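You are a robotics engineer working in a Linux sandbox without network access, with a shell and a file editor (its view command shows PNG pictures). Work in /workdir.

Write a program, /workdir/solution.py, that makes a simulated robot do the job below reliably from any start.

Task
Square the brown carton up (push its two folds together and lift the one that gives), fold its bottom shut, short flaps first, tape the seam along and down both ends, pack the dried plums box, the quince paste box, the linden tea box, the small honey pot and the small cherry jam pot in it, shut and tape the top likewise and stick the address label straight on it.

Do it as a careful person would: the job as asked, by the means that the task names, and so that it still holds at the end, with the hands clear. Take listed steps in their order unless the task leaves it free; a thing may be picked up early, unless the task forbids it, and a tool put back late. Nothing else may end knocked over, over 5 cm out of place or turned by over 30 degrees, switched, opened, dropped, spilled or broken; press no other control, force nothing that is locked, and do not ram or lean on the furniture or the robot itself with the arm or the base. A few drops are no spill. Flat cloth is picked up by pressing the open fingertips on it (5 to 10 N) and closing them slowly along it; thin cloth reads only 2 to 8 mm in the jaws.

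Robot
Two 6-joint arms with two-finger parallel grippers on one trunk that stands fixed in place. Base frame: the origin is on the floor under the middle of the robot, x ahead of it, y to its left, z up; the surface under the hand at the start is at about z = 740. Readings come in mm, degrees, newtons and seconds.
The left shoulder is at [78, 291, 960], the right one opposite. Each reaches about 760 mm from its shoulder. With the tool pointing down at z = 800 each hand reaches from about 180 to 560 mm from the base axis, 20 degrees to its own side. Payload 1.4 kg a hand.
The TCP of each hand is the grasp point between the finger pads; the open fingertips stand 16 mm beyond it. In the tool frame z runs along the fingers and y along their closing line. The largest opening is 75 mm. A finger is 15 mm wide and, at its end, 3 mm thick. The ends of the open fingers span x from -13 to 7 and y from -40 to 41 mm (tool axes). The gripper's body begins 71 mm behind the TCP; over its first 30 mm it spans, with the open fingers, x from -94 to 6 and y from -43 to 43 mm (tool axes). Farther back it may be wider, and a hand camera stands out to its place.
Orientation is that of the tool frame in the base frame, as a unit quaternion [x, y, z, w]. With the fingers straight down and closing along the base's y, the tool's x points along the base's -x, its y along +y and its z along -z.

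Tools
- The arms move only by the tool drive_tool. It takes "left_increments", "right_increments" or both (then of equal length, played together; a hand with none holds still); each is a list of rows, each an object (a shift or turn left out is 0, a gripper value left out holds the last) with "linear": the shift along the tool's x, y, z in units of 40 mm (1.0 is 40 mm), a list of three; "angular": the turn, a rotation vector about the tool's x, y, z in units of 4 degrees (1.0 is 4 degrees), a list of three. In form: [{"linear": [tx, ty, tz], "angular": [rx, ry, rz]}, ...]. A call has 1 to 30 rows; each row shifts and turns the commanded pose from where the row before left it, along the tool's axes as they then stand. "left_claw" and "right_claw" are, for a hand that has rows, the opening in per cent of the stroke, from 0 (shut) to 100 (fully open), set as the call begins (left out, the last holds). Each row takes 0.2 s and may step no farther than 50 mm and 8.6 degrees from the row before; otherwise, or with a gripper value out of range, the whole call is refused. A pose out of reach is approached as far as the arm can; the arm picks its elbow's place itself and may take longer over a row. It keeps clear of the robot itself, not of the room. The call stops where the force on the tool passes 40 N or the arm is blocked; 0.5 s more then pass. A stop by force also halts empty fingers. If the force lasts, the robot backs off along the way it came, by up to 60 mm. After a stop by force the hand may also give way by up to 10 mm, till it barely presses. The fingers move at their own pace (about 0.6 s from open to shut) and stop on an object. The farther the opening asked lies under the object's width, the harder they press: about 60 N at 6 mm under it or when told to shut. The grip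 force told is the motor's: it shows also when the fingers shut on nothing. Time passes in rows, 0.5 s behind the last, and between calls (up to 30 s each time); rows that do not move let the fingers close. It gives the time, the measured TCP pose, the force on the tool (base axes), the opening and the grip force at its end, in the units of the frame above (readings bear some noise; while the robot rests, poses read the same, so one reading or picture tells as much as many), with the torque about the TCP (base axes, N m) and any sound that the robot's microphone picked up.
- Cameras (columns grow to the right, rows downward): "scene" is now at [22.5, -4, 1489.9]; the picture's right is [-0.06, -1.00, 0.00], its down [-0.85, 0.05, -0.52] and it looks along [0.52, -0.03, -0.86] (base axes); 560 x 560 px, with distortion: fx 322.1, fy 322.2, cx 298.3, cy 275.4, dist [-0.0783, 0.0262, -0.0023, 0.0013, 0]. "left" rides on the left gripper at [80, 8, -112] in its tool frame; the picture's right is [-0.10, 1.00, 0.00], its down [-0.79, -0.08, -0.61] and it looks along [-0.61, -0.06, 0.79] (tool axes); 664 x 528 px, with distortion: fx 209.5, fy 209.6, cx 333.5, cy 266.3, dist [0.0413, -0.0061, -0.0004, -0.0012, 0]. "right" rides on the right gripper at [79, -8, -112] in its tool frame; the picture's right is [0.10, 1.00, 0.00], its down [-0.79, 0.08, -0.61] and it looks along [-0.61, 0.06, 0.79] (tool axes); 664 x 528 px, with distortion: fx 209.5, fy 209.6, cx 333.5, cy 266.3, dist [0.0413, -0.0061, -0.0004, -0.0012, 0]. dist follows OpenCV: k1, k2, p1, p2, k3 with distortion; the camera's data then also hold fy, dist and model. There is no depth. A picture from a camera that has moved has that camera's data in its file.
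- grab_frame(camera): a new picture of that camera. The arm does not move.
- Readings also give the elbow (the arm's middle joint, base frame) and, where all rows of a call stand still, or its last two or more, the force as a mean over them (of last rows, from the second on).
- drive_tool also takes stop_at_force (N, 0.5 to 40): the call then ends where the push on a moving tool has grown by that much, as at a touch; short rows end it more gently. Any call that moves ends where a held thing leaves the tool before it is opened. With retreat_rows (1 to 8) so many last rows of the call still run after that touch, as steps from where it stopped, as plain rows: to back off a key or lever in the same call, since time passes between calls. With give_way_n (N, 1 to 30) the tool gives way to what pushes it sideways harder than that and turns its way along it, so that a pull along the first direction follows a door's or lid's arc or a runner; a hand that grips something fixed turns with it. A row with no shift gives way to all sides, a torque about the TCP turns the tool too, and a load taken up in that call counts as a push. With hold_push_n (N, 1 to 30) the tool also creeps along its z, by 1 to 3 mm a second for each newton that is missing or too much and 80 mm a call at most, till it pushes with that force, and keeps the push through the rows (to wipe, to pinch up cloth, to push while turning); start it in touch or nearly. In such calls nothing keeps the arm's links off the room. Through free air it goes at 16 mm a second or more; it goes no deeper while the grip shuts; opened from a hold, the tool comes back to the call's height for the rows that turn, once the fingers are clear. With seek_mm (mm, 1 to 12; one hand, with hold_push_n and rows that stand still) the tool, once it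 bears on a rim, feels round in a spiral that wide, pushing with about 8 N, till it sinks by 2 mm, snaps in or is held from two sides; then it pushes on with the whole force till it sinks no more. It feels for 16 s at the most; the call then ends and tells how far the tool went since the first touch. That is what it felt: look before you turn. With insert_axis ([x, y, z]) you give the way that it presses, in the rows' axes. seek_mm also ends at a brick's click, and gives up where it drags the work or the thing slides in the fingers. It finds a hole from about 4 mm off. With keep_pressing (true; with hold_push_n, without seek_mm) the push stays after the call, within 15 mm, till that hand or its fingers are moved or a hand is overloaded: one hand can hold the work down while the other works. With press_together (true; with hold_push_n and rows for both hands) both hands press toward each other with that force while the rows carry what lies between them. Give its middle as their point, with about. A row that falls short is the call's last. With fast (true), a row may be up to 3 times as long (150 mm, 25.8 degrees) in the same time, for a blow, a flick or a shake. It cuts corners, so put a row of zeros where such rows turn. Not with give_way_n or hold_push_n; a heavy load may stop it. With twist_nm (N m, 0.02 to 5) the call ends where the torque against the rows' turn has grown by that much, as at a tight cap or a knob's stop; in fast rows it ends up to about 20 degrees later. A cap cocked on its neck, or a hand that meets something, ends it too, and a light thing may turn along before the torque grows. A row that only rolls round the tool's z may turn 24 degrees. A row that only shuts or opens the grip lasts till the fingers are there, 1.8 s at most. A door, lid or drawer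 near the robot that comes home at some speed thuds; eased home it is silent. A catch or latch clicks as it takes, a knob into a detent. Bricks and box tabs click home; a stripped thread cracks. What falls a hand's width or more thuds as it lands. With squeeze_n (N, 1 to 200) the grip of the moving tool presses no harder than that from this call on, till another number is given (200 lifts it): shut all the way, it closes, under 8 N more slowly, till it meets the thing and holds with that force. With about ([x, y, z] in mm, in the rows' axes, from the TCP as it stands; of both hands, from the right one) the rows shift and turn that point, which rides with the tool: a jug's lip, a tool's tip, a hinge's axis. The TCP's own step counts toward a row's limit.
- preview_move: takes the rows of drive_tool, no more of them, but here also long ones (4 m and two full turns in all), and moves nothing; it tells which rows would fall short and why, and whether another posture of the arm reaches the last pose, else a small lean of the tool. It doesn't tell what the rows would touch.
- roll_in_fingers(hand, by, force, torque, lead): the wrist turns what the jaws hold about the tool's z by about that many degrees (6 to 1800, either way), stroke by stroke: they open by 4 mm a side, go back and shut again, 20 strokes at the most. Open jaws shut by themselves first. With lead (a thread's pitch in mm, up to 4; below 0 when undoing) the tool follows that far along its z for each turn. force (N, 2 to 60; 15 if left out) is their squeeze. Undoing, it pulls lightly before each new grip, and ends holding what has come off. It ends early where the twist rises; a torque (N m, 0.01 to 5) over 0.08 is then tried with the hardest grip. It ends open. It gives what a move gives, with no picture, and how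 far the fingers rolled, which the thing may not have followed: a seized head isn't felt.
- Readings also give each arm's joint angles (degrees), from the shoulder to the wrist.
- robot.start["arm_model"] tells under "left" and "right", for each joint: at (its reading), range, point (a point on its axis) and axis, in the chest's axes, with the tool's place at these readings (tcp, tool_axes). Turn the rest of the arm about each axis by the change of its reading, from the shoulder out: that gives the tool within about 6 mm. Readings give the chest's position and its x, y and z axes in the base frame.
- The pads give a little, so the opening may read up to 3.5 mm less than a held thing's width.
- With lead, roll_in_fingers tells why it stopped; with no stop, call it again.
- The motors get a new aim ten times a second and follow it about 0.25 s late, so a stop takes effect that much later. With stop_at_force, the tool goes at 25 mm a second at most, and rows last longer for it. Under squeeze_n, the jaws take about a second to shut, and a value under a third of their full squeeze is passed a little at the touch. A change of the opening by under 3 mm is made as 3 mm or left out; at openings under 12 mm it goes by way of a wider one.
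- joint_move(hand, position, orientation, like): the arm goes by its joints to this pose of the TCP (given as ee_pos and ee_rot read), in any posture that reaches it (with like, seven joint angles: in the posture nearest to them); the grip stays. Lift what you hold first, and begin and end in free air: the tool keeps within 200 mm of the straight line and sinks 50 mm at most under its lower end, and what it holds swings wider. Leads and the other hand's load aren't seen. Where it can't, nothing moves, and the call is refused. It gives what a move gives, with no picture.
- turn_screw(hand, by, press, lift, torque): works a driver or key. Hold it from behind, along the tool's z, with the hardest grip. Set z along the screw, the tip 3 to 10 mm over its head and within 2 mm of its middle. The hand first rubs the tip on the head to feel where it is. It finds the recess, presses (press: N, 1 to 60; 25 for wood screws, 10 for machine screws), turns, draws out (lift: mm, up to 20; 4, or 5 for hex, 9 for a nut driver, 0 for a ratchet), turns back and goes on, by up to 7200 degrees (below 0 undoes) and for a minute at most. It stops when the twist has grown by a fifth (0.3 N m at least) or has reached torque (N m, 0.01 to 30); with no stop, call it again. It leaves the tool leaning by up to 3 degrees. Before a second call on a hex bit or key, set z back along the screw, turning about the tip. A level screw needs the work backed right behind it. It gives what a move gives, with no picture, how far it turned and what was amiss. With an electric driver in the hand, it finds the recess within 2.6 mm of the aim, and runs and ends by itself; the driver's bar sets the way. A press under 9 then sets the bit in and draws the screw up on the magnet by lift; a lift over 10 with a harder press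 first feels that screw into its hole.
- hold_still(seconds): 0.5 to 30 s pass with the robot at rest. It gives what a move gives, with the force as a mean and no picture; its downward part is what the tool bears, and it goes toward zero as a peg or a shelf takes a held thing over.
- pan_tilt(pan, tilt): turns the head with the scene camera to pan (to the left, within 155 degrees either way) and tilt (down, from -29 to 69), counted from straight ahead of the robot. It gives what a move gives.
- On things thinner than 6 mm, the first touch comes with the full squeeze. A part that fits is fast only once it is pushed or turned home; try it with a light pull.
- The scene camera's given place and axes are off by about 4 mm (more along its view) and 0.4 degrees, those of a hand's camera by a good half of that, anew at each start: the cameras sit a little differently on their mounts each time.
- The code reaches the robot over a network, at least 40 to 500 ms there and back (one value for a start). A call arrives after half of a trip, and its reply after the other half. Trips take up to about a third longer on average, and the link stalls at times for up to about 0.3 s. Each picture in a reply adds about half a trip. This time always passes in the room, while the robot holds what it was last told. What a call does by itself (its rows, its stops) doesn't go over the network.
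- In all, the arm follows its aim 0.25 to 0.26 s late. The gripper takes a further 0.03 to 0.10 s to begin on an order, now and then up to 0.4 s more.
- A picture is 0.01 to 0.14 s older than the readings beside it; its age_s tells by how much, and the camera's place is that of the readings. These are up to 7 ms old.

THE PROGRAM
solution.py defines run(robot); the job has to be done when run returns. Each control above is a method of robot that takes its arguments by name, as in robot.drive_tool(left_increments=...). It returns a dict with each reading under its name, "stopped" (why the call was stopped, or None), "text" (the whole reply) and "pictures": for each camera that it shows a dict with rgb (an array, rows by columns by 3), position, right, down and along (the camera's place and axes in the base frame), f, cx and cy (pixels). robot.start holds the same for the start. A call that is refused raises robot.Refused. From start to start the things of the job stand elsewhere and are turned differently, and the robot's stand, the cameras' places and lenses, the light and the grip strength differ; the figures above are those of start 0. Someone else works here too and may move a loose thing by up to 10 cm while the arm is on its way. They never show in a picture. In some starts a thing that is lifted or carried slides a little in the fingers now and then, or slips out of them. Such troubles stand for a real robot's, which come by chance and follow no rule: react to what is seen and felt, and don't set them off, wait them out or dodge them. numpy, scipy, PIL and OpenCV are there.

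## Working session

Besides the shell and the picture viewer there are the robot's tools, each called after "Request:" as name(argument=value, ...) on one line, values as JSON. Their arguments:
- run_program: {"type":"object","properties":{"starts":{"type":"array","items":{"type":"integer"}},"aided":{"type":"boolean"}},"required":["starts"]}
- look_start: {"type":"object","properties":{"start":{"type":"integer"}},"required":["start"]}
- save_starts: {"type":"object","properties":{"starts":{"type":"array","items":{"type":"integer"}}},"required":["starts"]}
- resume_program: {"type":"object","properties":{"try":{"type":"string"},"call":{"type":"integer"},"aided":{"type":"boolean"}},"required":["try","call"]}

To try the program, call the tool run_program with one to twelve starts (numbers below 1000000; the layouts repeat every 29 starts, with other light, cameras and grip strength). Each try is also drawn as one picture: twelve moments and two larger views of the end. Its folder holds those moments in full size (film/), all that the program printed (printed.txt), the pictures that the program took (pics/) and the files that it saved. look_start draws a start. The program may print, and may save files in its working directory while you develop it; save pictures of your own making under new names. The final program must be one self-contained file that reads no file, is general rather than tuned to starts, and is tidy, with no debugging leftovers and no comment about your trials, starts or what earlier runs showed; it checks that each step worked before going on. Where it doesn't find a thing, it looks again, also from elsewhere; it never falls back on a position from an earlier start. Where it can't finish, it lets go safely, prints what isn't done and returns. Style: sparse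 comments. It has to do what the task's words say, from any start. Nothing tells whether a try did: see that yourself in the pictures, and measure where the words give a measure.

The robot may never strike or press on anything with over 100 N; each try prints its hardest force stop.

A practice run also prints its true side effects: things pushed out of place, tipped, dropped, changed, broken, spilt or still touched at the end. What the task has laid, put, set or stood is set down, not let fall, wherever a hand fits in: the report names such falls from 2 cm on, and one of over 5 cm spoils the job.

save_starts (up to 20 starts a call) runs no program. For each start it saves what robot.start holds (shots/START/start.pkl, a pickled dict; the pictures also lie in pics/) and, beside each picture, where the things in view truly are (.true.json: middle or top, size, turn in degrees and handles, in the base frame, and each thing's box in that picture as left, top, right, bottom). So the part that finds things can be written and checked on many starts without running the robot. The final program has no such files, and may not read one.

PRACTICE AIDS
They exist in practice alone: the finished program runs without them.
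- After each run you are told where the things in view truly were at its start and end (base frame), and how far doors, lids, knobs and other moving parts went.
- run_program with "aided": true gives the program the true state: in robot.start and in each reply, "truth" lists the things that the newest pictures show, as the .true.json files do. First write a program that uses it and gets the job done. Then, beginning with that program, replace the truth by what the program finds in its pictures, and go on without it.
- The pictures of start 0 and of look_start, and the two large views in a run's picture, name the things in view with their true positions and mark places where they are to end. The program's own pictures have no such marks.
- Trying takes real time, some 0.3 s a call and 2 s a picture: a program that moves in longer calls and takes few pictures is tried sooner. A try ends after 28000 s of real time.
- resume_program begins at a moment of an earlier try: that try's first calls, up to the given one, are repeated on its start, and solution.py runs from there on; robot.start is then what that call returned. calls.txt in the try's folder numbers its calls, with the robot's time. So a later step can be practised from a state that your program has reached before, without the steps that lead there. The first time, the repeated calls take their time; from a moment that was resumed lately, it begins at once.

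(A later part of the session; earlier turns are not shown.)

```bash
cd /workdir; cat src/d_view.py
```

```text
from c_carton import *


# ---------------------------------------------------------------- pictures

# hue, its spread, weakest and strongest colouring, darkest and lightest
TINTS = {'card': (-24, 24, .24, 1, -2.2, 1), 'red': (3, 16, .65, 9, -2.5, 1), 'orange': (-38, 14, .55, 9, -2, 1),
         'yellow': (-62, 20, .48, 9, -2, 1), 'purple': (50, 22, .42, 9, -2.2, .1), 'green': (-122, 32, .17, 9, -2, .1),
         'white': (30, 55, .09, .3, .12, 9), 'slate': (78, 30, .17, .7, -2.6, -.45), 'table': (0, 999, -1, .1, -.7, .5)}


class View:
    """A picture with its camera's true pose. Colours are log ratios to the table's green: red/green, blue/green, green."""

    def __init__(self, picture, pose, balls=(), green=None):
        self.pose, self.tints = pose, {}
        self.focal, self.middle = np.array([picture['f'], picture['fy']]), np.array([picture['cx'], picture['cy']])
        self.dist = np.array(picture['dist'], float)
        self.rgb = cv2.GaussianBlur(np.asarray(picture['rgb'], np.float32), (0, 0), .6) + 6
        self.clear = np.ones(self.rgb.shape[:2], np.float32)
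        self.hide(balls)
        red, mid, blue = np.log(self.rgb).transpose(2, 0, 1)
        colour = np.dstack([red - mid, blue - mid, mid])
        spots = grid(np.arange(380, 700, 8), np.arange(-500, 500, 8), TABLE)
        seen = self.at(colour, spots)[self.at(self.clear, spots, 0) > .9]
        seen = seen[(seen[:, 0] < 0) & (seen[:, 1] < 0) & (seen[:, :2].sum(1) < -.16) & (seen[:, 2] > 3.9)]
        self.green = np.median(seen, 0) if green is None or len(seen) > 600 else green
        self.colour = (colour - self.green).astype(np.float32)

    def hide(self, balls):
        ring = np.radians(np.arange(0, 360, 30))
        for *centre, radius in balls:
            ray = centre - self.pose[:3, 3]
            if ray @ self.pose[:3, 2] > radius + np.linalg.norm(ray) * .35:
                across = pointing(ray, self.pose[:3, 1] + .1)[:, :2] * (radius + 3 + np.linalg.norm(ray) / 60)
                self.fill(self.clear, centre + np.c_[np.cos(ring), np.sin(ring)] @ across.T, 0)

    def fill(self, layer, points, value=1):
        corners = np.clip(self.project(points), -3000, 3000) * 16
        cv2.fillConvexPoly(layer, cv2.convexHull(corners.astype(np.int32)), value, shift=4)

    def project(self, points, pose=None):
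        pose = self.pose if pose is None else pose
        v = (np.asarray(points, float) - pose[:3, 3]) @ pose[:3, :3]
        x, y = np.moveaxis(v[..., :2] / np.maximum(v[..., 2:], 1e-3), -1, 0)
        k1, k2, p1, p2, k3 = self.dist
        r = np.minimum(x * x + y * y, 5)
        bent = np.stack([x * k + 2 * p1 * x * y + p2 * (r + 2 * x * x), y * k + 2 * p2 * x * y + p1 * (r + 2 * y * y)], -1)
        return bent * self.focal + self.middle

    def read(self, layer, pixels, outside=np.nan):
        flat = np.clip(pixels, -9, 9999).astype(np.float32).reshape(-1, 2)
        rows = np.pad(flat, ((0, 1024 - len(flat) % 1024), (0, 0))).reshape(-1, 1024, 2)
        values = cv2.remap(layer, rows, None, cv2.INTER_LINEAR, borderValue=(outside,) * 4)
        return values.reshape(-1, *layer.shape[2:])[:len(flat)].reshape(*pixels.shape[:-1], *layer.shape[2:])

    def at(self, layer, points, outside=np.nan):
        return self.read(layer, self.project(points), outside)

    def ground(self, pixels, height=TABLE):
        lens = np.array([[self.focal[0], 0, self.middle[0]], [0, self.focal[1], self.middle[1]], [0, 0, 1]])
        flat = cv2.undistortPoints(np.reshape(pixels, (-1, 1, 2)).astype(float), lens, self.dist)[:, 0]
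        rays = np.c_[flat, np.ones(len(flat))] @ self.pose[:3, :3].T
        return self.pose[:3, 3] + rays * ((height - self.pose[2, 3]) / np.minimum(rays[:, 2], -1e-3))[:, None]

    def tint(self, name):
        """For each pixel, from 0 to 1, whether it has this colour."""
        if name == 'any':
            return 1 - self.tint('table')
        if name not in self.tints:
            hue, spread, weakest, strongest, darkest, lightest = TINTS[name]
            red, blue, light = self.colour.transpose(2, 0, 1)
            strength, off = np.hypot(red, blue), np.abs(wrap(np.degrees(np.arctan2(blue, red)) - hue))
            tests = (spread - off) / 8, (strength - weakest) / .06, (strongest - strength) / .06, (light - darkest) / .2, (lightest - light) / .2
            self.tints[name] = np.clip(np.min(tests, 0) + .5, 0, 1).astype(np.float32)
        return self.tints[name]

    def cover(self, blocks):
        layer = np.zeros_like(self.clear)
        for pose, half in blocks:
            self.fill(layer, apply(pose, HULL * half))
        return layer


HULL = grid(*[[-1, 0, 1]] * 3).reshape(-1, 3)


# ---------------------------------------------------------------- fitting blocks to pictures

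def struck(blocks, eye, targets, depth):
    """Whether the rays from the eye toward the targets meet a block within so many times their length."""
    hit = np.zeros(len(targets), bool)
    for pose, half in blocks:
        axes = np.linalg.inv(pose[:3, :3]).T
        start, rays = (eye - pose[:3, 3]) @ axes, (targets - eye) @ axes + 1e-9
        ends = np.array([-half - start, half - start])[:, None] / rays
        enter, leave = ends.min(0).max(1), ends.max(0).min(1)
        hit |= (enter < leave) & (enter < depth) & (leave > 0)
    return hit


def outline(blocks, eye, step):
    """Points on the blocks' visible contours: place, direction, outward normal, block, and whether only background lies beyond."""
    rows = []
    for index, (pose, half) in enumerate(blocks):
        seen = np.linalg.solve(pose[:3, :3], eye - pose[:3, 3])
        for k, a, b in itertools.product(np.flatnonzero(half > 4), (-1, 1), (-1, 1)):
            i, j = (k + 1) % 3, (k + 2) % 3
            if (a * seen[i] > half[i]) != (b * seen[j] > half[j]):
                count = max(1, int(2 * half[k] / step))
                corner = a * half[i] * pose[:3, i] + b * half[j] * pose[:3, j]
                normal = unit(np.cross(pose[:3, k], pose[:3, 3] + corner - eye))
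                normal *= np.sign(normal @ (a * pose[:3, i] + b * pose[:3, j]))
                places = pose[:3, 3] + corner + np.outer((np.arange(count) + .5) / count * 2 - 1, half[k] * pose[:3, k])
                rows.append(np.c_[places, np.tile([*pose[:3, k], *normal, index], (count, 1))])
    rows = np.vstack(rows)
    rows = rows[~struck(blocks, eye, rows[:, :3] + rows[:, 6:9] * .4, 1.008)]
    places, normals = rows[:, :3], rows[:, 6:9]
    free = ~np.any([struck(blocks, eye, places + normals * out, np.inf) for out in (.4, 4, 8)], 0)
    return places, rows[:, 3:6], normals, rows[:, 9].astype(int), free


def stretched(blocks):
    return np.array([pose * np.r_[half, 1] for pose, half in blocks])


def find_edges(view, blocks, tint, reach, step=8, inner=False):
    """Looks across the contours for the picture's edges. Returns block, place in it, pixel and normal of each, and the share found."""
    places, along, out, owner, free = outline(blocks, view.pose[:3, 3], step)
    pixels = view.project(places)
    normals = (view.project(places + along) - pixels) @ [[0, 1], [-1, 0]]
    normals /= np.linalg.norm(normals, axis=1, keepdims=True) + 1e-9
    normals *= np.sign(((view.project(places + out) - pixels) * normals).sum(1, keepdims=True))
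    shifts = np.arange(-reach - 2.5, reach + 2.6, .5)
    spots = pixels[:, None] + shifts[:, None] * normals[:, None]
    member, rgb = view.read(view.tint(tint), spots, 0), view.read(view.rgb, spots, 0)
    clear = ndimage.minimum_filter1d(view.read(view.clear, spots, 0), 11)[:, 5:-5] > .9
    change = rgb[:, 6:-4] - rgb[:, 4:-6]
    inside, beyond = np.maximum(member[:, :-10], member[:, 2:-8]), member[:, 10:]
    contrast = np.linalg.norm(change, axis=-1)
    rim = (inside > .5) & (beyond < .5)
    hue = np.linalg.norm(change - change.mean(-1, keepdims=True), axis=-1)
    facing = np.array([abs(pose[:3, half.argmin()] @ unit(pose[:3, 3] - view.pose[:3, 3])) > .3 for pose, half in blocks])
    strength = np.where(free[:, None], rim * (hue + contrast * .1) * 4, inner * facing[owner, None] * (inside > .5) * contrast) * clear
    best = (strength * (1 - .3 * (shifts[5:-5] / reach) ** 2)).argmax(1)
    top = strength[np.arange(len(best)), best]
    weights = np.clip(strength - top[:, None] * .6, 0, None) * (np.abs(np.arange(strength.shape[1]) - best[:, None]) <= 3)
    pixels = pixels + normals * (weights @ shifts[5:-5] / (weights.sum(1) + 1e-9))[:, None]
    visible = clear[:, int(2 * reach)] & ((places - view.pose[:3, 3]) @ view.pose[:3, 2] > 20)
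    found = (top > 8) & visible
    local = np.einsum('nij,nj->ni', np.linalg.inv(stretched(blocks))[owner, :3], np.c_[places, np.ones(len(places))])
    return owner[found], local[found], pixels[found], normals[found], (found & free).sum() / ((visible & free).sum() + 3)


def fit(views, model, guess, spread, tint, reaches=(10, 6, 4, 3, 2), cameras=None, worth=40, near=1.5, **options):
    """Adjusts the values from which model makes blocks (and cameras the views' poses). Also gives the share of the outline that matches."""
    guess = np.array(guess, float)
    values, spread = guess.copy(), np.broadcast_to(spread, guess.shape)

    def errors(values):
        poses = stretched(model(values))
        parts = []
        for view, camera, (owner, local, pixels, normals, _) in zip(views, cameras(values) if cameras else [None] * len(views), edges):
            places = np.einsum('nij,nj->ni', poses[owner, :3, :3], local) + poses[owner, :3, 3]
            parts.append(((view.project(places, camera) - pixels) * normals).sum(1))
        return np.concatenate(parts)

    for reach in reaches:
        edges = [find_edges(view, model(values), tint, reach, **options) for view in views]
        counts = [len(found[0]) for found in edges]
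        trust = np.repeat(np.minimum(1, worth / (np.array(counts) + 1)), counts) / max(.7, reach / 4) ** 2
        error = errors(values)
        slopes = np.transpose([errors(values + step) - error for step in np.diag(spread / 100)]) * 100
        change, pull = np.zeros(len(values)), (values - guess) / spread
        for scale in (.6, .35, .25):
            weighted = slopes.T * trust / (1 + ((error + slopes @ change) / max(.7, reach * scale)) ** 2) ** 2
            change = -np.linalg.solve(weighted @ slopes + np.eye(len(values)), weighted @ error + pull)
        values = values + change * spread
        for view, camera in zip(views, cameras(values) if cameras else ()):
            view.pose = camera
    close = np.mean(np.abs(errors(values)) < near) if sum(counts) else 0
    return values, close * np.mean([found[-1] for found in edges])


def misses(view, blocks, tint):
    """How many points of the contours have no edge in the picture, and how much of the colour near by is unexplained."""
    places, _, out, _, free = outline(blocks, view.pose[:3, 3], 6)
    pixels = view.project(places)
    normals = view.project(places + out) - pixels
    spots = pixels[:, None] + np.arange(-3, 4)[:, None] * (normals / (np.linalg.norm(normals, axis=1, keepdims=True) + 1e-9))[:, None]
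    member, light = view.read(view.tint(tint), spots, 0), view.read(view.colour, spots, 0)[..., 2]
    step = np.abs(light[:, 3:-1] - light[:, 1:-3]).max(1)
    edge = member[:, :2].max(1) * np.where(free, 1 - member[:, -1], np.minimum(step / .25, 1))
    cover = view.cover(blocks)
    strays = view.tint(tint) * (cv2.dilate(cover, np.ones((61, 61))) - cover) + view.tint('table') * cover
    return (1 - edge) @ (view.read(view.clear, spots, 0).min(1) > .9) + (strays * view.clear).sum() / 30


def search(view, blocks, tint, middle, spread, step, yaws, beyond=None):
    """The best (match, x, y, yaw) on a grid for blocks on the table: the colour just inside their outline and not just outside."""
    offsets = np.arange(-spread, spread + 1, step)
    shifts, best = grid(offsets, offsets, 0).reshape(-1, 1, 3), (-1, 0, 0, 0)
    member, other = view.tint(tint), view.tint(beyond) if beyond else 1 - view.tint(tint)
    for yaw in yaws:
        places, _, out, _, free = outline(moved(stand(*middle, yaw), blocks), view.pose[:3, 3], max(6, step))
        inner, outer = (view.project(places[free] + out[free] * side * max(4, step * .8) + shifts) for side in (-1, 1))
        clear = view.read(view.clear, inner, 0) * view.read(view.clear, outer, 0)
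        match = (view.read(member, inner, 0) * view.read(other, outer, 0) * clear).sum(1) / (.8 * clear.sum(1) + .2 * free.sum() + 1)
        best = max(best, (match.max(), *(middle + shifts[match.argmax(), 0, :2]), yaw))
    return best


def patches(view, tint, least, height, region=None):
    """Middles of the colour's patches of at least so many square mm, on the plane at that height; the largest first."""
    mask = ((view.tint(tint) * view.clear > .5) * (1 if region is None else region)).astype(np.uint8)
    found = []
    for contour in cv2.findContours(cv2.morphologyEx(mask, cv2.MORPH_CLOSE, np.ones((3, 3))), cv2.RETR_EXTERNAL, cv2.CHAIN_APPROX_NONE)[0]:
        hull = cv2.convexHull(view.ground(contour, height)[:, :2].astype(np.float32))
        moments = cv2.moments(hull)
        if moments['m00'] > least:
            found.append((moments['m00'], np.array([moments['m10'], moments['m01']]) / moments['m00'], hull[:, 0]))
    return sorted(found, key=lambda patch: -patch[0])
```

```bash
cd /workdir; cat src/e_eyes.py
```

```text
from d_view import *


# ---------------------------------------------------------------- the things

def drum(x, y, radius, low, high):
    return [block(frame([x, y, (low + high) / 2], turn(Z, yaw)), [1.96 * radius, .53 * radius, high - low]) for yaw in range(0, 180, 30)]


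class Thing:
    """Something that stands on the table. It is known by marks, blocks of one colour, and maybe by spots of another colour.
    From close by, other blocks and their colour may serve better."""

    def __init__(self, name, tint, marks, body, yaws, second=None, close=None, weight=.8, middle=(0, 0, 20)):
        self.name, self.tint, self.marks, self.body, self.yaws, self.second = name, tint, marks, body, yaws, second
        self.size, self.weight, self.middle, self.round = body[0][1] * 2, weight, np.array(middle, float), len(yaws) == 1
        self.sign, self.close = second[0] if tint == 'any' else tint, close or (tint, marks)
        self.pose, self.doubted, self.set_aside, self.origins = None, None, None, []


def packet(name, tint, length, width, height):
    body = [cuboid([-length / 2, -width / 2, 0], [length / 2, width / 2, height])]
    ring = [[x * (length / 2 - 1), y * (width / 2 - 1), height / 2] for x, y in itertools.product(np.linspace(-1, 1, 5), repeat=2) if max(abs(x), abs(y)) == 1]
    return Thing(name, 'any', body, body, range(0, 180, 10), (tint, ring), (tint, body))


def pot(name, lid):
    ring = level(np.arange(0, 360, 20)) * 24 + Z * 40
    return Thing(name, 'white', drum(0, 0, 19, 42.5, 43.5), [cuboid([-25, -25, 0], [25, 25, 43])], [0], (lid, ring), (lid, drum(0, 0, 25.5, 33, 43)))


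def all_things():
    """The goods come in the order of packing."""
    around = range(0, 360, 8)
    return (Thing('tape gun', 'red', [cuboid([-88, -10, 14.5], [40, 9, 43.5]), *drum(100, 26, 36.5, 53, 54)],
                  [cuboid([-88, -12, 14], [50, 12, 44]), cuboid([50, -24, 0], [150, 76, 56]), cuboid([150, -45, 0], [219, 5, 58])], around,
                  weight=4.5, middle=(76, 14, 34)),
            Thing('address label', 'white', [cuboid([-57, -38, 74.8], [57, 38, 75.2])],
                  [cuboid([-40, -60, 0], [86, 60, 75]), cuboid([-57, -38, 70], [0, 38, 75])], around,
                  ('slate', grid([45, 65, 75], [-50, -44, 44, 50], 73).reshape(-1, 3))),
            packet('dried plums box', 'purple', 85, 52, 36), packet('linden tea box', 'green', 75, 50, 40),
            pot('honey pot', 'yellow'), pot('cherry jam pot', 'red'), packet('quince paste box', 'yellow', 75, 48, 28))


LEAFLET = [block(frame(axes=turn(Y, 28)) @ frame([1, 0, 149]), [2, 420, 298])]
LOOK_UP = unit([0, -.37, 1])      # the middle of what the fingers leave clear of a hand camera's picture
ATTITUDES = np.concatenate([turn(level(way), lean) @ DOWN @ turn(Z, np.arange(0, 360, 15))
                            for lean in range(0, 85, 12) for way in np.arange(0, 360, 360 / max(1, round(lean / 2.6)))])
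PARKED = np.array([-60., -10, 85, 78, 90, 0])


# ---------------------------------------------------------------- looking

def diverse(postures, start, count):
    """Some of the postures that differ most, in an order that is short to go through."""
    scaled, picked = postures / [20, 20, 25, 25, 20, 50], []
    for _ in range(min(count, len(postures))):
        picked.append(np.linalg.norm(scaled[:, None] - scaled[picked], axis=-1).min(1).argmax() if picked else
                      np.abs(scaled - scaled.mean(0)).sum(1).argmin())
    while picked:
        start = postures[picked.pop(np.abs(postures[picked] - start).max(1).argmin())]
        yield start


class Eyes(Mover):
    def __init__(self, robot):
        super().__init__(robot)
        self.greens, self.head, self.head_error, self.table, self.leaflet = {}, None, np.zeros(6), None, None
        self.scene = None, None
        self.gun, self.label, *self.goods = all_things()
        self.base, self.opening, self.box, self.sealed = None, 2, None, False
        self.angles, self.seen = dict.fromkeys(FLAPS, 0.), dict.fromkeys(FLAPS, 0.)

    def look(self, camera='scene'):
        if camera != 'scene':
            self.wait(.5)
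        elif self.scene[0] is self.reply:
            return self.scene[1]
        picture = self.robot.grab_frame(camera=camera)['pictures'][camera]
        balls = [arm.balls(arm.q)[0] for arm in self.arms.values() if arm.side != camera]
        if camera == 'scene':
            pose = nudge(camera_pose(picture), self.head_error)
        else:
            arm = self.arms[camera]
            pose, hand = arm.pose @ arm.lens, np.vstack([hand_balls(arm.width), arm.load])
            hand = hand[np.linalg.norm(hand[:, :3] - arm.lens[:3, 3], axis=1) > 70]
            balls.append(np.c_[apply(arm.pose, hand[:, :3]), hand[:, 3]])
        view = View(picture, pose, np.vstack(balls), self.greens.get(camera))
        self.greens[camera] = view.green
        if camera == 'scene':
            self.scene = self.reply, view
        return view

    def seek(self, name, finder, hands=True):
        """Hands pictures to the finder until it finds something: with the head turned this way and that, then from the hands."""
        for pan, tilt in (0, 56), (14, 52), (-14, 60):
            if (pan, tilt) != self.head:
                self.take(self.robot.pan_tilt(pan=pan, tilt=tilt))
                self.head = pan, tilt
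            found = finder(self.look())
            if found is not None:
                return found
        for y in (400, -400, 150, -150) if hands else ():
            arm = self.left if y > 0 else self.right
            for q in diverse(self.outlooks(arm, [self.table[0][0, 3] - 120, y, TABLE], 330, 450), arm.aim, 2):
                self.travel(arm, q)
                found = finder(self.look(arm.side))
                if found is not None:
                    return found
        raise Trouble('%s is not in view' % name)

    def park(self, *arms):
        for arm in arms or sorted(self.arms.values(), key=lambda arm: -arm.goal[2, 3]):
            if np.abs(arm.aim - PARKED).max() > 3:
                self.travel(arm, PARKED, pace=8)

    def outlooks(self, arm, target, near=260, far=400, scatter=(30, 50, 0)):
        """Joint angles from which the hand's camera has a clear look at a place."""
        axes = ATTITUDES[ATTITUDES[:, 2, 2] < -.5]
        axes = axes[self.dice.integers(len(axes), size=3000)]
        sight = axes @ arm.lens[:3, :3] @ LOOK_UP
        eyes = target + self.dice.normal(size=(3000, 3)) * scatter - sight * self.dice.uniform(near, far, (3000, 1))
        q, reach = arm.joints(tip_at(eyes, axes, arm.lens[:3, 3]))
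        q = q[(reach > 8) & (sight[:, 2] < -.65)][:500]
        return q[self.room(arm, q, 35) > 0] if len(q) else q

    def find_flat(self, view):
        found = []
        for _, middle, _ in patches(view, 'card', 50000, TABLE + 8, self.tabletop(view)):
            _, *guess = search(view, FLAT_FOOT, 'card', middle, 100, 12.5, range(0, 180, 4))
            for yaw in 0, 180:
                values, share = fit([view], lambda v: moved(stand(*v), FLAT), np.add(guess, [0, 0, yaw]), [30, 30, 10], 'card', (8, 5, 3, 2))
                slots = apply(stand(*values), grid([-110, -95, -80, -65, 65, 80, 95, 110], 35 + np.arange(-9, 10), 12))
                light = np.nanmean(view.at(view.colour, slots)[..., 2], 0)
                found.append((share + np.median(light) - light[5:-5].min(), stand(*values)))
        score, pose = max(found, key=lambda f: f[0], default=(0, None))
        return pose if score > .6 else None

    def tabletop(self, view, margin=0):
        return view.cover([(self.table[0], self.table[1] + [margin, margin, 0])])

    def find_table(self, view):
        spots = grid(np.arange(100, 1200, 5), np.arange(-900, 900, 5), TABLE)
        top = (view.at(view.tint('table') * view.clear, spots, 0) > .5).astype(np.uint8)
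        top = cv2.morphologyEx(top, cv2.MORPH_OPEN, np.ones((13, 13)))
        parts = ndimage.label(top)[0]
        points = spots[(np.bincount(parts.ravel())[parts] > 1500) & (top > 0)][:, :2]
        if len(points) < 8000:
            return None
        middle, size, yaw = cv2.minAreaRect(points.astype(np.float32))
        size = size if abs(wrap(yaw, 180)) < 45 else size[::-1]
        self.table = block(stand(*middle, wrap(yaw, 90)), [*size, 1])
        self.blocks['table'] = [block(self.table[0] @ frame(-Z * 50), [*size, 100])]
        return True

    def find_leaflet(self, view):
        lower = [(LEAFLET[0][0] @ frame([0, 0, -99]), np.array([1, 210, 50]))]
        middle = apply(self.table[0], [80, 0, 0])[:2]
        _, *guess = max(search(view, lower, 'white', middle + [0, y], 140, 14, range(-24, 25, 4), 'table') for y in (-140, 140))
        values, share = fit([view], lambda v: moved(stand(*v), LEAFLET), guess, [10, 10, 3], 'white', (4, 3, 2))
        if share < .25:
            return None
        self.leaflet = stand(*values)
        self.blocks['leaflet'] = moved(self.leaflet, [(LEAFLET[0][0] @ frame([30, 0, 0]), LEAFLET[0][1] + [30, 0, 0])])
        return True

    def match(self, view, thing, middle, spread):
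        """How well the thing matches the view at the best pose near a place, and that pose."""
        def second(pose):
            return view.at(view.tint(thing.second[0]), apply(pose, thing.second[1]), 0).mean() if thing.second else 1

        score, *guess = search(view, thing.marks, thing.tint, middle, spread, max(3, spread / 5), thing.yaws)
        values, share = fit([view], lambda v: moved(stand(*v), thing.marks), guess, [6, 6, 6], thing.tint, (4, 3, 2), step=5)
        pose = max((stand(*values) @ frame(axes=turn(Z, yaw)) for yaw in (0, 180)), key=second)
        score = search(view, thing.marks, thing.tint, pose[:2, 3], 0, 1, [spot(pose)[2]])[0]
        return (score + share) / 2 * min(1, second(pose) * 4), pose

    def find(self, view, thing):
        """The thing's pose, near its last place or anywhere on the table."""
        if thing.pose is not None:
            score, pose = self.match(view, thing, thing.pose[:2, 3], 15)
            if score > .55:
                return pose
        taken = [b for name, blocks in self.blocks.items() if name not in (thing.name, 'table', 'leaflet', 'things') for b in blocks]
        region = self.tabletop(view, 20) * (1 - view.cover(moved(self.leaflet, LEAFLET)))
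        area = thing.marks[0][1][:2].prod() * 4 * (3 if thing.round else 1)
        height = TABLE + thing.marks[0][0][2, 3] + thing.marks[0][1][2] / 2
        tries = [self.match(view, thing, middle, 90 if thing is self.gun else 20)
                 for size, middle, _ in patches(view, thing.sign, area * .3, height, region)[:9] if size < area * 5]
        tries = [(score, pose) for score, pose in tries if all(box_distance(np.r_[apply(pose, thing.middle), 0], *b) > 0 for b in taken)]
        score, pose = max(tries, key=lambda t: t[0], default=(0, None))
        return pose if score > .45 else None

    def place(self, thing, pose):
        thing.pose = pose
        self.blocks[thing.name] = [] if pose is None else moved(pose, thing.body)

    def see(self, *things):
        """Brings the places of things up to date, from one picture where it can."""
        self.park()
        view = self.look()
        for thing in things:
            pose = self.find(view, thing)
            self.place(thing, self.seek('the ' + thing.name, lambda other: self.find(other, thing)) if pose is None else pose)

    def confirm(self, arm, thing):
        """A last look with the hand that is about to take the thing."""
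        view, here, (tint, shape), turns = self.look(arm.side), spot(thing.pose), thing.close, .1 if thing.round else 6
        low = thing is self.gun and view.pose[2, 3] < TABLE + 120
        shape = shape[:1] if low else shape      # the gun's hub does not show from low down
        _, *guess = search(view, shape, tint, here[:2], 15, 3, here[2] + np.array([-turns, 0, turns]))
        values, share = fit([view], lambda v: moved(stand(*v), shape), [*guess, TABLE], [6, 6, turns, 2.5], tint, (10, 6, 4, 4), near=4 if low else 1.5, step=4)
        if share > (.35 if thing.round else .55):
            self.place(thing, stand(*values))
        elif thing.doubted is None or np.linalg.norm(thing.doubted - thing.pose[:2, 3]) > 10:
            thing.doubted = thing.pose[:2, 3]
            raise Trouble('the %s is not where it was' % thing.name)

    def locate(self, model, guesses, spread, tint='card'):
        """The values of a model of the carton, x, y and yaw first, that fit the picture best. The first guess is the likeliest."""
        def refine(view, values):
            for inner, reaches in (False, (12, 8, 5)), (True, (5, 3, 2)):
                values, share = fit([view], model, values, spread, tint, reaches, inner=inner, worth=80)
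            return misses(view, model(values), tint), share, values

        def finder(view):
            fits = []
            for guess in np.array(guesses, float):
                found = refine(view, guess)
                if found[1] < .75:
                    shape = moved(inverse(stand(*guess[:3])), model(guess))
                    _, *place = search(view, shape, tint, guess[:2], 132, 12, guess[2] + np.arange(-42, 43, 7))
                    found = max(found, refine(view, np.r_[place, guess[3:]]), key=lambda f: f[1])
                if found[1] > .55:
                    fits.append((found[0] + 6 * bool(fits), found[2]))
            return min(fits, key=lambda f: f[0], default=(0, None))[1]

        self.park()
        return self.seek('the carton', finder, hands=False)

    def see_tube(self):
        """The lying carton: where its lower wall is, and how far it is open."""
        guesses = [[*spot(self.base), angle] for angle in sorted({self.opening, 3, 25, 50, 90}, key=lambda a: abs(a - self.opening))]
        *place, self.opening = self.locate(lambda v: tube(stand(*v[:3]), v[3]), guesses, [20, 20, 8, 12])
        self.base = stand(*place)
        if self.opening < 8:
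            self.base, self.opening = self.seek('the flat carton', self.find_flat) @ LOWER_WALL, 2
        self.blocks['carton'] = tube(self.base, self.opening)

    def see_box(self):
        """The standing carton and its flaps; one that was to be folded may have stayed as it was."""
        def model(values):
            box = stand(*values[:3], height)
            box[:3, 1] += box[:3, 0] * np.radians(values[3])
            if self.sealed:
                return solid(box)
            return panels(box, dict(zip(FLAPS, values[4:]))) + [block(box @ frame(-Z * 49), [226, 156, 6])] * int(height < ON_FLAPS)

        height, changed = self.box[2, 3], [flap for flap in FLAPS if abs(self.angles[flap] - self.seen[flap]) > 20]
        guesses = itertools.product(*[(self.angles[flap], self.seen[flap])[:1 + (flap in changed and not self.sealed)] for flap in FLAPS])
        values = self.locate(model, [[*spot(self.box), 0, *angles] for angles in guesses], [20, 20, 8, 1.5, 10, 10, 10, 10])
        self.seen = dict(zip(FLAPS, values[4:]))
        self.note(stand(*values[:3], height), {flap: angle for flap, angle in self.seen.items() if abs(angle - self.angles[flap]) > 4})

    def tape_cover(self):
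        """How much of the seam, and of the upper part of the nearer end, shows the tape's stronger colour."""
        view, across = self.look(), [-50, -40, 40, 50, -7, 7]
        end = np.sign(self.box[:3, 0] @ (view.pose - self.box)[:3, 3]) * OUTSIDE[0]
        spots = grid(np.linspace(-102, 102, 15), across, OUTSIDE[2])
        if apply(inverse(self.box), view.pose[:3, 3])[0] / end > 2:
            spots = np.vstack([spots, grid(end, across, OUTSIDE[2] - np.arange(12, 37, 8)).swapaxes(0, 1)])
        strength = view.at(view.colour, apply(self.box, spots)) @ [1, -1, 0]
        return np.mean(strength[:, 4:].min(1) > np.median(strength[:, :4]) + .2)

    def note(self, box, angles=()):
        self.box = box
        self.angles.update(angles)
        self.blocks['carton'] = solid(box, FLAP * np.cos(np.radians(np.clip(min(self.angles.values()), 0, 90))))

    def calibrate(self, views, readings, flat):
        """Fits the arms' and cameras' errors to views of the flat carton: the scene camera's, then each hand's at its joint readings."""
        arms = list(self.arms.values())
        lenses, head = [arm.lens for arm in arms], views[0].pose

        def cameras(values):
            self.head_error, poses = values[3:9], [nudge(head, values[3:9])]
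            for arm, lens, (offset, mount, base) in zip(arms, lenses, values[9:].reshape(2, 3, 6)):
                arm.offset, arm.lens = offset, lens @ nudge(np.eye(4), mount)
                place, astray = arm.nominal([[5, 20, 100, 60, 90, 5] + offset * k for k in (0, 1)])[:, :3, 3]
                arm.base = nudge(frame(place), base) @ frame(-astray)
                poses += list(arm.forward(readings[arm] + arm.slack(readings[arm])) @ arm.lens)
            return poses

        spread = np.r_[20, 20, 5, 4, 4, 5, .4, .4, .4, np.tile([.5, .8, .6, 3.5, 2, 4, 2.5, 2.5, 3, .25, .25, .25, 3, 3, 3, .25, .8, .3], 2)]
        values, share = fit(views, lambda v: moved(stand(*v[:3]), FLAT), np.r_[spot(flat), np.zeros(42)], spread, 'card',
                            (45, 30, 20, 12, 8, 5, 4, 3), cameras, worth=25, step=12)
        cameras(values if share > .6 else values * 0)
        for arm in arms:
            arm.aim = arm.q
        return stand(*values[:3]) if share > .6 else None

    def survey(self):
        """Finds the table and calibrates on the flat carton."""
        self.blocks['things'] = [cuboid([150, -700, TABLE], [900, 700, TABLE + 80])]
        self.blocks['leaflet'] = [block(frame([560, 0, TABLE], turn(Y, 35)) @ frame([50, 0, 170]), [100, 900, 340])]
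        self.park()
        self.seek('the table', lambda view: self.find_table(view) and self.find_leaflet(view), hands=False)
        for _ in range(3):
            flat, views, readings = self.seek('the flat carton', self.find_flat, hands=False), [], {}
            for arm in self.arms.values():
                for q in diverse(self.outlooks(arm, flat[:3, 3]), arm.aim, 9):
                    self.travel(arm, q, pace=8)
                    views.append(self.look(arm.side))
                    readings.setdefault(arm, []).append(arm.read_q)
                self.park(arm)
            views.insert(0, self.look())
            again = self.find_flat(views[0])
            if again is not None and np.abs(gap(flat, again)).max() < 5:
                flat = self.calibrate(views, {arm: np.array(q) for arm, q in readings.items()}, again)
                if flat is not None:
                    self.base = flat @ LOWER_WALL
                    self.blocks['carton'] = tube(self.base, self.opening)
                    self.see(self.gun, self.label, *sorted(self.goods, key=lambda thing: thing.round))
                    del self.blocks['things']
                    return True
        raise Trouble('the cameras do not agree on the flat carton')
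```

```bash
cd /workdir; cat src/g_hands.py
```

```text
from f_plan import *


# ---------------------------------------------------------------- taking, putting and sliding things

STAND_OFF, PINCH_WIDTH = 55, 46
LANE = {'left': 310, 'right': 370}      # things keep so far from the middle, out of the carton's way
TAPING_GRASP = frame([25, 0, 27], turn(Y, -27) @ DOWN @ turn(Z, 180))


def grasps(thing):
    """Tool poses in the thing's frame, and their costs."""
    if thing.weight > 2:
        along, lean = ways((12, 4, -4, -12), (35, 28, 42, 50, 20, 12, 4))
        return np.r_[frame(xyz(along, 0, 26), turn(Y, -lean) @ DOWN), [TAPING_GRASP]], np.r_[np.abs(along - 12) * .3 + np.abs(lean - 35) * .1, 2]
    yaw, lean, sway, twist = ways(range(0, 360, 15 if thing.round else 180), range(0, 51, 10), (0, -8, 8, -16, 16), [0] if thing.round else (0, -12, 12, -24, 24))
    poses = tip_at(Z * (thing.size[2] - 6), turn(Z, yaw + twist) @ turn(Y, -lean) @ turn(X, sway) @ DOWN, [-3, 0, 3])
    clear = (poses[:, 2] @ ways([6], (-40, 40), [15], [1])).min(1) > 4
    return poses[clear], (np.abs(lean - 10) * .08 + np.abs(sway) * .4 + np.abs(twist) * .35)[clear]


def pinches(ends_only=False):
    """Pinches of a long flap, in its frame: at its ends, and from above."""
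    end, slant, flip, radius = ways((-1, 1), range(40, 111, 10), (0, 180), (58, 46))
    ends = frame(xyz(97 * end, 0, radius), turn(Y, slant * end) @ DOWN @ turn(Z, flip))
    along, slant, flip = ways((0, -45, 45), range(-45, 46, 15), (0, 180))
    return ends if ends_only else np.concatenate([frame(xyz(along, 0, 50), turn(Y, slant) @ DOWN @ turn(Z, flip)), ends])


def pressing(leans):
    """Tool axes that set the end of the fingers, which grips, on a level face."""
    yaw, lean, sway = ways(range(0, 360, 15), leans, (0, -12, 12))
    return turn(Z, yaw) @ turn(Y, -lean) @ turn(X, sway) @ DOWN, np.abs(lean) * .05 + np.abs(sway) * .15


def enough(room, what):
    if room < 0:
        raise Trouble('there is no room to ' + what)


class Hands(Planner):
    def __init__(self, robot):
        super().__init__(robot)
        self.reserved = []

    def arm_for(self, thing):
        return self.right if thing.round or thing is self.gun else self.left

    def reach(self, arm, pose, opening, mm=STAND_OFF, thing=None):
        """To a pose along the fingers; where it is a thing's, after a last look at that."""
        self.grip(arm, opening, squeeze_n=200)
        self.come(arm, back(pose, mm))
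        if thing:
            grasp = inverse(thing.pose) @ pose
            self.confirm(arm, thing)
            pose = thing.pose @ grasp
            self.slide(arm, back(pose, mm * .6))
        self.slide(arm, pose, mm=8)
        self.settle(arm)
        if thing and (pose - arm.pose)[:3, 3] @ pose[:3, 2] > 6:
            raise Trouble('something is in the way of the fingers')
        return pose

    def release(self, arm, opening, mm=STAND_OFF):
        self.grip(arm, opening, squeeze_n=200)
        arm.hold(None)
        self.slide(arm, back(arm.goal, mm))

    def lean_on(self, arm, first, last):
        """Changes the force with which the hand presses down, where it is."""
        self.push((arm, [arm.goal] * 4, np.outer(np.linspace(first, last, 5)[1:], -Z)))

    def plan_taking(self, thing, poses, tools, cost=0., ignore=()):
        """With one and the same of the tool poses, at one pose of the thing or at several."""
        stages = [(lifted(back(pose @ tools, behind), up), [] if up else moved(pose, thing.body))
                  for pose in np.reshape(poses, (-1, 4, 4)) for behind, up in ((STAND_OFF, 0), (0, 0), (0, 45))]
        return self.pick(self.arm_for(thing), stages, cost, (thing.name, *ignore), excuse=35, width=75 - 19 * (thing is self.gun),
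                         jump=100 if len(stages) == 3 else 360, load=NO_LOAD)

    def choose_grasp(self, thing, tools, cost=0.):
        room, way = self.plan_taking(thing, thing.pose, tools, cost)
        enough(room, 'take the ' + thing.name)
        return tools[way]

    def take_up(self, thing, grasp):
        arm, gun = self.arm_for(thing), thing is self.gun
        pose = self.reach(arm, thing.pose @ grasp, 56 if gun else 75, thing=thing)
        thing.origins.append(thing.pose)
        self.grip(arm, 0, squeeze_n=200 if gun else 15)
        arm.hold(thing, grasp)
        self.place(thing, None)
        self.check_held(arm, pose @ inverse(grasp))
        self.slide(arm, lifted(pose, 15), mm=4)
        self.slide(arm, lifted(pose, 45))
        self.check_held(arm, pose @ inverse(grasp))

    def check_held(self, arm, last=None):
        thing = arm.thing
        askew = np.abs(arm.grasp[:3, 1]) @ [0 if thing.round else 32, 0, 16]
        if not -7 < arm.width - thing.size[1] < 5 + askew:
            self.place(thing, stand(*spot(arm.pose @ inverse(arm.grasp) if last is None else last)))
            arm.hold(None)
            raise Trouble('the %s is not in the hand' % thing.name)

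    def put_down(self, arm, pose):
        thing, tool = arm.thing, pose @ arm.grasp
        self.come(arm, lifted(tool, 40))
        self.check_held(arm)
        self.slide(arm, lifted(tool, 8), lifted(tool, -2), mm=5)
        arm.weight, arm.bias = 0, np.zeros(6)
        self.push((arm, [tool] * 3))
        self.place(thing, pose)
        self.release(arm, min(75, arm.width + 24))

    def free_site(self, thing, places, cost, needs, ignore=()):
        """A place where the thing can be set down and taken with each of some sets of grasps."""
        def judge(pose):
            return min(self.plan_taking(thing, pose, tools, ignore=ignore)[0] for tools in needs)

        arm = self.arm_for(thing)
        for tools in needs:
            if tools.ndim == 2:
                fits = np.minimum(*[arm.joints(lifted(stand(*places.T) @ tools, mm))[1] for mm in (0, 45)]) > 7
                places, cost = places[fits], cost[fits]
        leeway = self.gauge(thing.body, (thing.name, *ignore), 25 if thing is self.gun else -10, self.reserved)
        room, pose = self.site(leeway, places, cost, judge, 100)
        enough(room, 'set the %s down' % thing.name)
        return pose

    def drag(self, arms, places, height, holds, near=(), ignore=('carton',)):
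        """Slides something along places, or as far as the hands can, with their tips pressing on it at one of the sets of points."""
        axes, cost = pressing((-12, 0, 12, 24, 32) + (38, 44) * (len(arms) == 1))
        best = (-99,)
        for share, hold in itertools.product((1, .6, .35), holds):
            poses = stand(*places[:max(2, int(len(places) * share))].T, height)
            points = (poses[:, :3, :3] @ np.transpose(hold)).transpose(2, 0, 1) + poses[:, :3, 3]
            points = points[np.argsort(-points[..., 1].mean(1))]
            keys = [(0, 30)] + [(k, 0) for k in np.linspace(0, len(poses) - 1, 7).astype(int)]
            nears = [moved(poses[k], near) + [screen(points[:, k].mean(0), points[0, k] - points[-1, k])] * (len(arms) - 1) for k, _ in keys]
            picks = [self.pick(arm, [(tip_at(own[k] + Z * up, axes), blocks) for (k, up), blocks in zip(keys, nears)], cost, ignore, press=7)
                     for arm, own in zip(arms, points)]
            best = max(best, (min(picks)[0] + share * 4, points, [axes[way] for _, way in picks]), key=lambda b: b[0])
            if min(picks)[0] >= GOOD - 2:
                break
        enough(best[0] - 4, 'slide the ' + ignore[0])
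        paths = [(arm, tip_at(own, way)) for arm, own, way in zip(arms, *best[1:])]
        for arm, path in paths:
            self.grip(arm, 0)
            self.come(arm, lifted(path[0], 30))
        self.push(*[(arm, line(arm.goal, path[0], 6)) for arm, path in paths])
        self.push(*[(arm, [path[0]] * 3, np.outer([2, 5, 7], -Z)) for arm, path in paths])
        moves = []
        for arm, path in paths:
            ahead = np.gradient(path[:, :3, 3], axis=0)
            moves.append((arm, path, ahead / (np.linalg.norm(ahead, axis=1, keepdims=True) + .5) * 4 - Z * 7))
        self.push(*moves)
        self.push(*[(arm, [path[-1]] * 3, np.outer([5, 2, 0], -Z)) for arm, path in paths])
        self.push(*[(arm, line(path[-1], lifted(path[-1], 30))) for arm, path in paths])
        return stand(*places[len(paths[0][1]) - 1])

    def coax(self, thing):
        """Slides a thing that the fingers cannot get round to where they can, if there is such a place."""
        def judge(pose):
            if leeway(np.linspace(here, spot(pose), 12)).min() < min(leeway(here)[0] - 3, 6):
                return -10
            return min(self.plan_taking(thing, frame(short * (thing.pose - pose)[:3, 3]) @ pose, grasps(thing)[0])[0] for short in (0, .3))

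        here, leeway = spot(thing.pose), self.gauge(thing.body, [thing.name], -10)
        room, goal = self.site(leeway, *around(here, (120, 120, 0)), judge, 80)
        if room < 0:
            return False
        holds = [[(x, 0, 0)] for x in (0, 12, -12)]
        self.place(thing, self.drag([self.arm_for(thing)], np.linspace(here, spot(goal), 16), TABLE + thing.size[2], holds, ignore=[thing.name]))
        return True

    def pinch(self, arm, pose):
        self.reach(arm, pose, PINCH_WIDTH, 50)
        if not 1.2 < self.grip(arm, 0) < 7:
            raise Trouble('the fingers have missed the flap')

    def plan_pinch(self, arm, flap, keys, grips, cost, press=0, angles=()):
        """A pinch that holds through keys (the carton's pose, the flap's angle), with the way to it and from it."""
        keys = [(*keys[0], 50, 36), (*keys[0], 0, 32)] + [(*key, 0, 3) for key in keys[1:-1]] + [(*keys[-1], 0, 30), (*keys[-1], 50, 30)]
        stages = [(back(flap_frame(box, flap, angle) @ grips, mm), panels(box, {**self.angles, **dict(angles), flap: angle})) for box, angle, mm, _ in keys]
        room, way = self.pick(arm, stages, cost, width=[key[3] for key in keys], press=press)
        return room, grips[way]

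    def carry(self, places):
        """Slides the open carton along places, or as far as a hand can, by one of its long flaps."""
        grips, best = pinches(), (-99,)
        for share, flap, arm in itertools.product((1, .6, .35), LONG_FLAPS[::-1], self.arms.values()):
            boxes = stand(*places[:max(2, int(len(places) * share))].T, self.box[2, 3])
            room, grip = self.plan_pinch(arm, flap, [(boxes[k], self.angles[flap]) for k in (0, len(boxes) // 2, -1)], grips, np.abs(grips[:, 0, 3]) * .03)
            best = max(best, (room + share * 4, arm, flap_frame(boxes, flap, self.angles[flap]) @ grip, boxes[-1]), key=lambda b: b[0])
            if room >= GOOD - 2:
                break
        room, arm, path, box = best
        enough(room - 4, 'move the carton')
        self.pinch(arm, path[0])
        self.push((arm, [*lifted(path, 2), path[-1]]))
        self.note(box)
        self.settle(arm, times=2)
        self.release(arm, PINCH_WIDTH, 50)

    def ready(self, plan, wish, reach=(150, 180, 30)):
        """Moves the standing carton till the plan has room, and gives the plan's details."""
        height, leeway = self.box[2, 3] - TABLE, self.gauge(FOOT, ['carton'], 15, self.reserved)
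        for least in 9, 5, 3, 3, -99:
            room, *details = plan(self.box)
            fit = min(room, leeway(spot(self.box))[0] + 12)
            if fit >= least:
                break
            better, goal = self.site(leeway, *around(wish, reach), lambda pose: plan(lifted(pose, height))[0])
            if better < max(fit + 2, 0):
                break
            places = self.way(self.gauge(FOOT, ['carton'], 30), self.box, goal)
            if self.sealed:
                pairs = [[(x, y, 0), (-x, -y, 0)] for x, y in ((90, 0), (85, 45), (85, -45))]
                body = [cuboid(-OUTSIDE - Z * OUTSIDE, OUTSIDE * [1, 1, 0])]
                self.note(lifted(self.drag([self.left, self.right], places, self.box[2, 3] + OUTSIDE[2], pairs, body), height))
            else:
                self.carry(places)
            self.see_box()
        enough(room, 'work on the carton')
        return details
```

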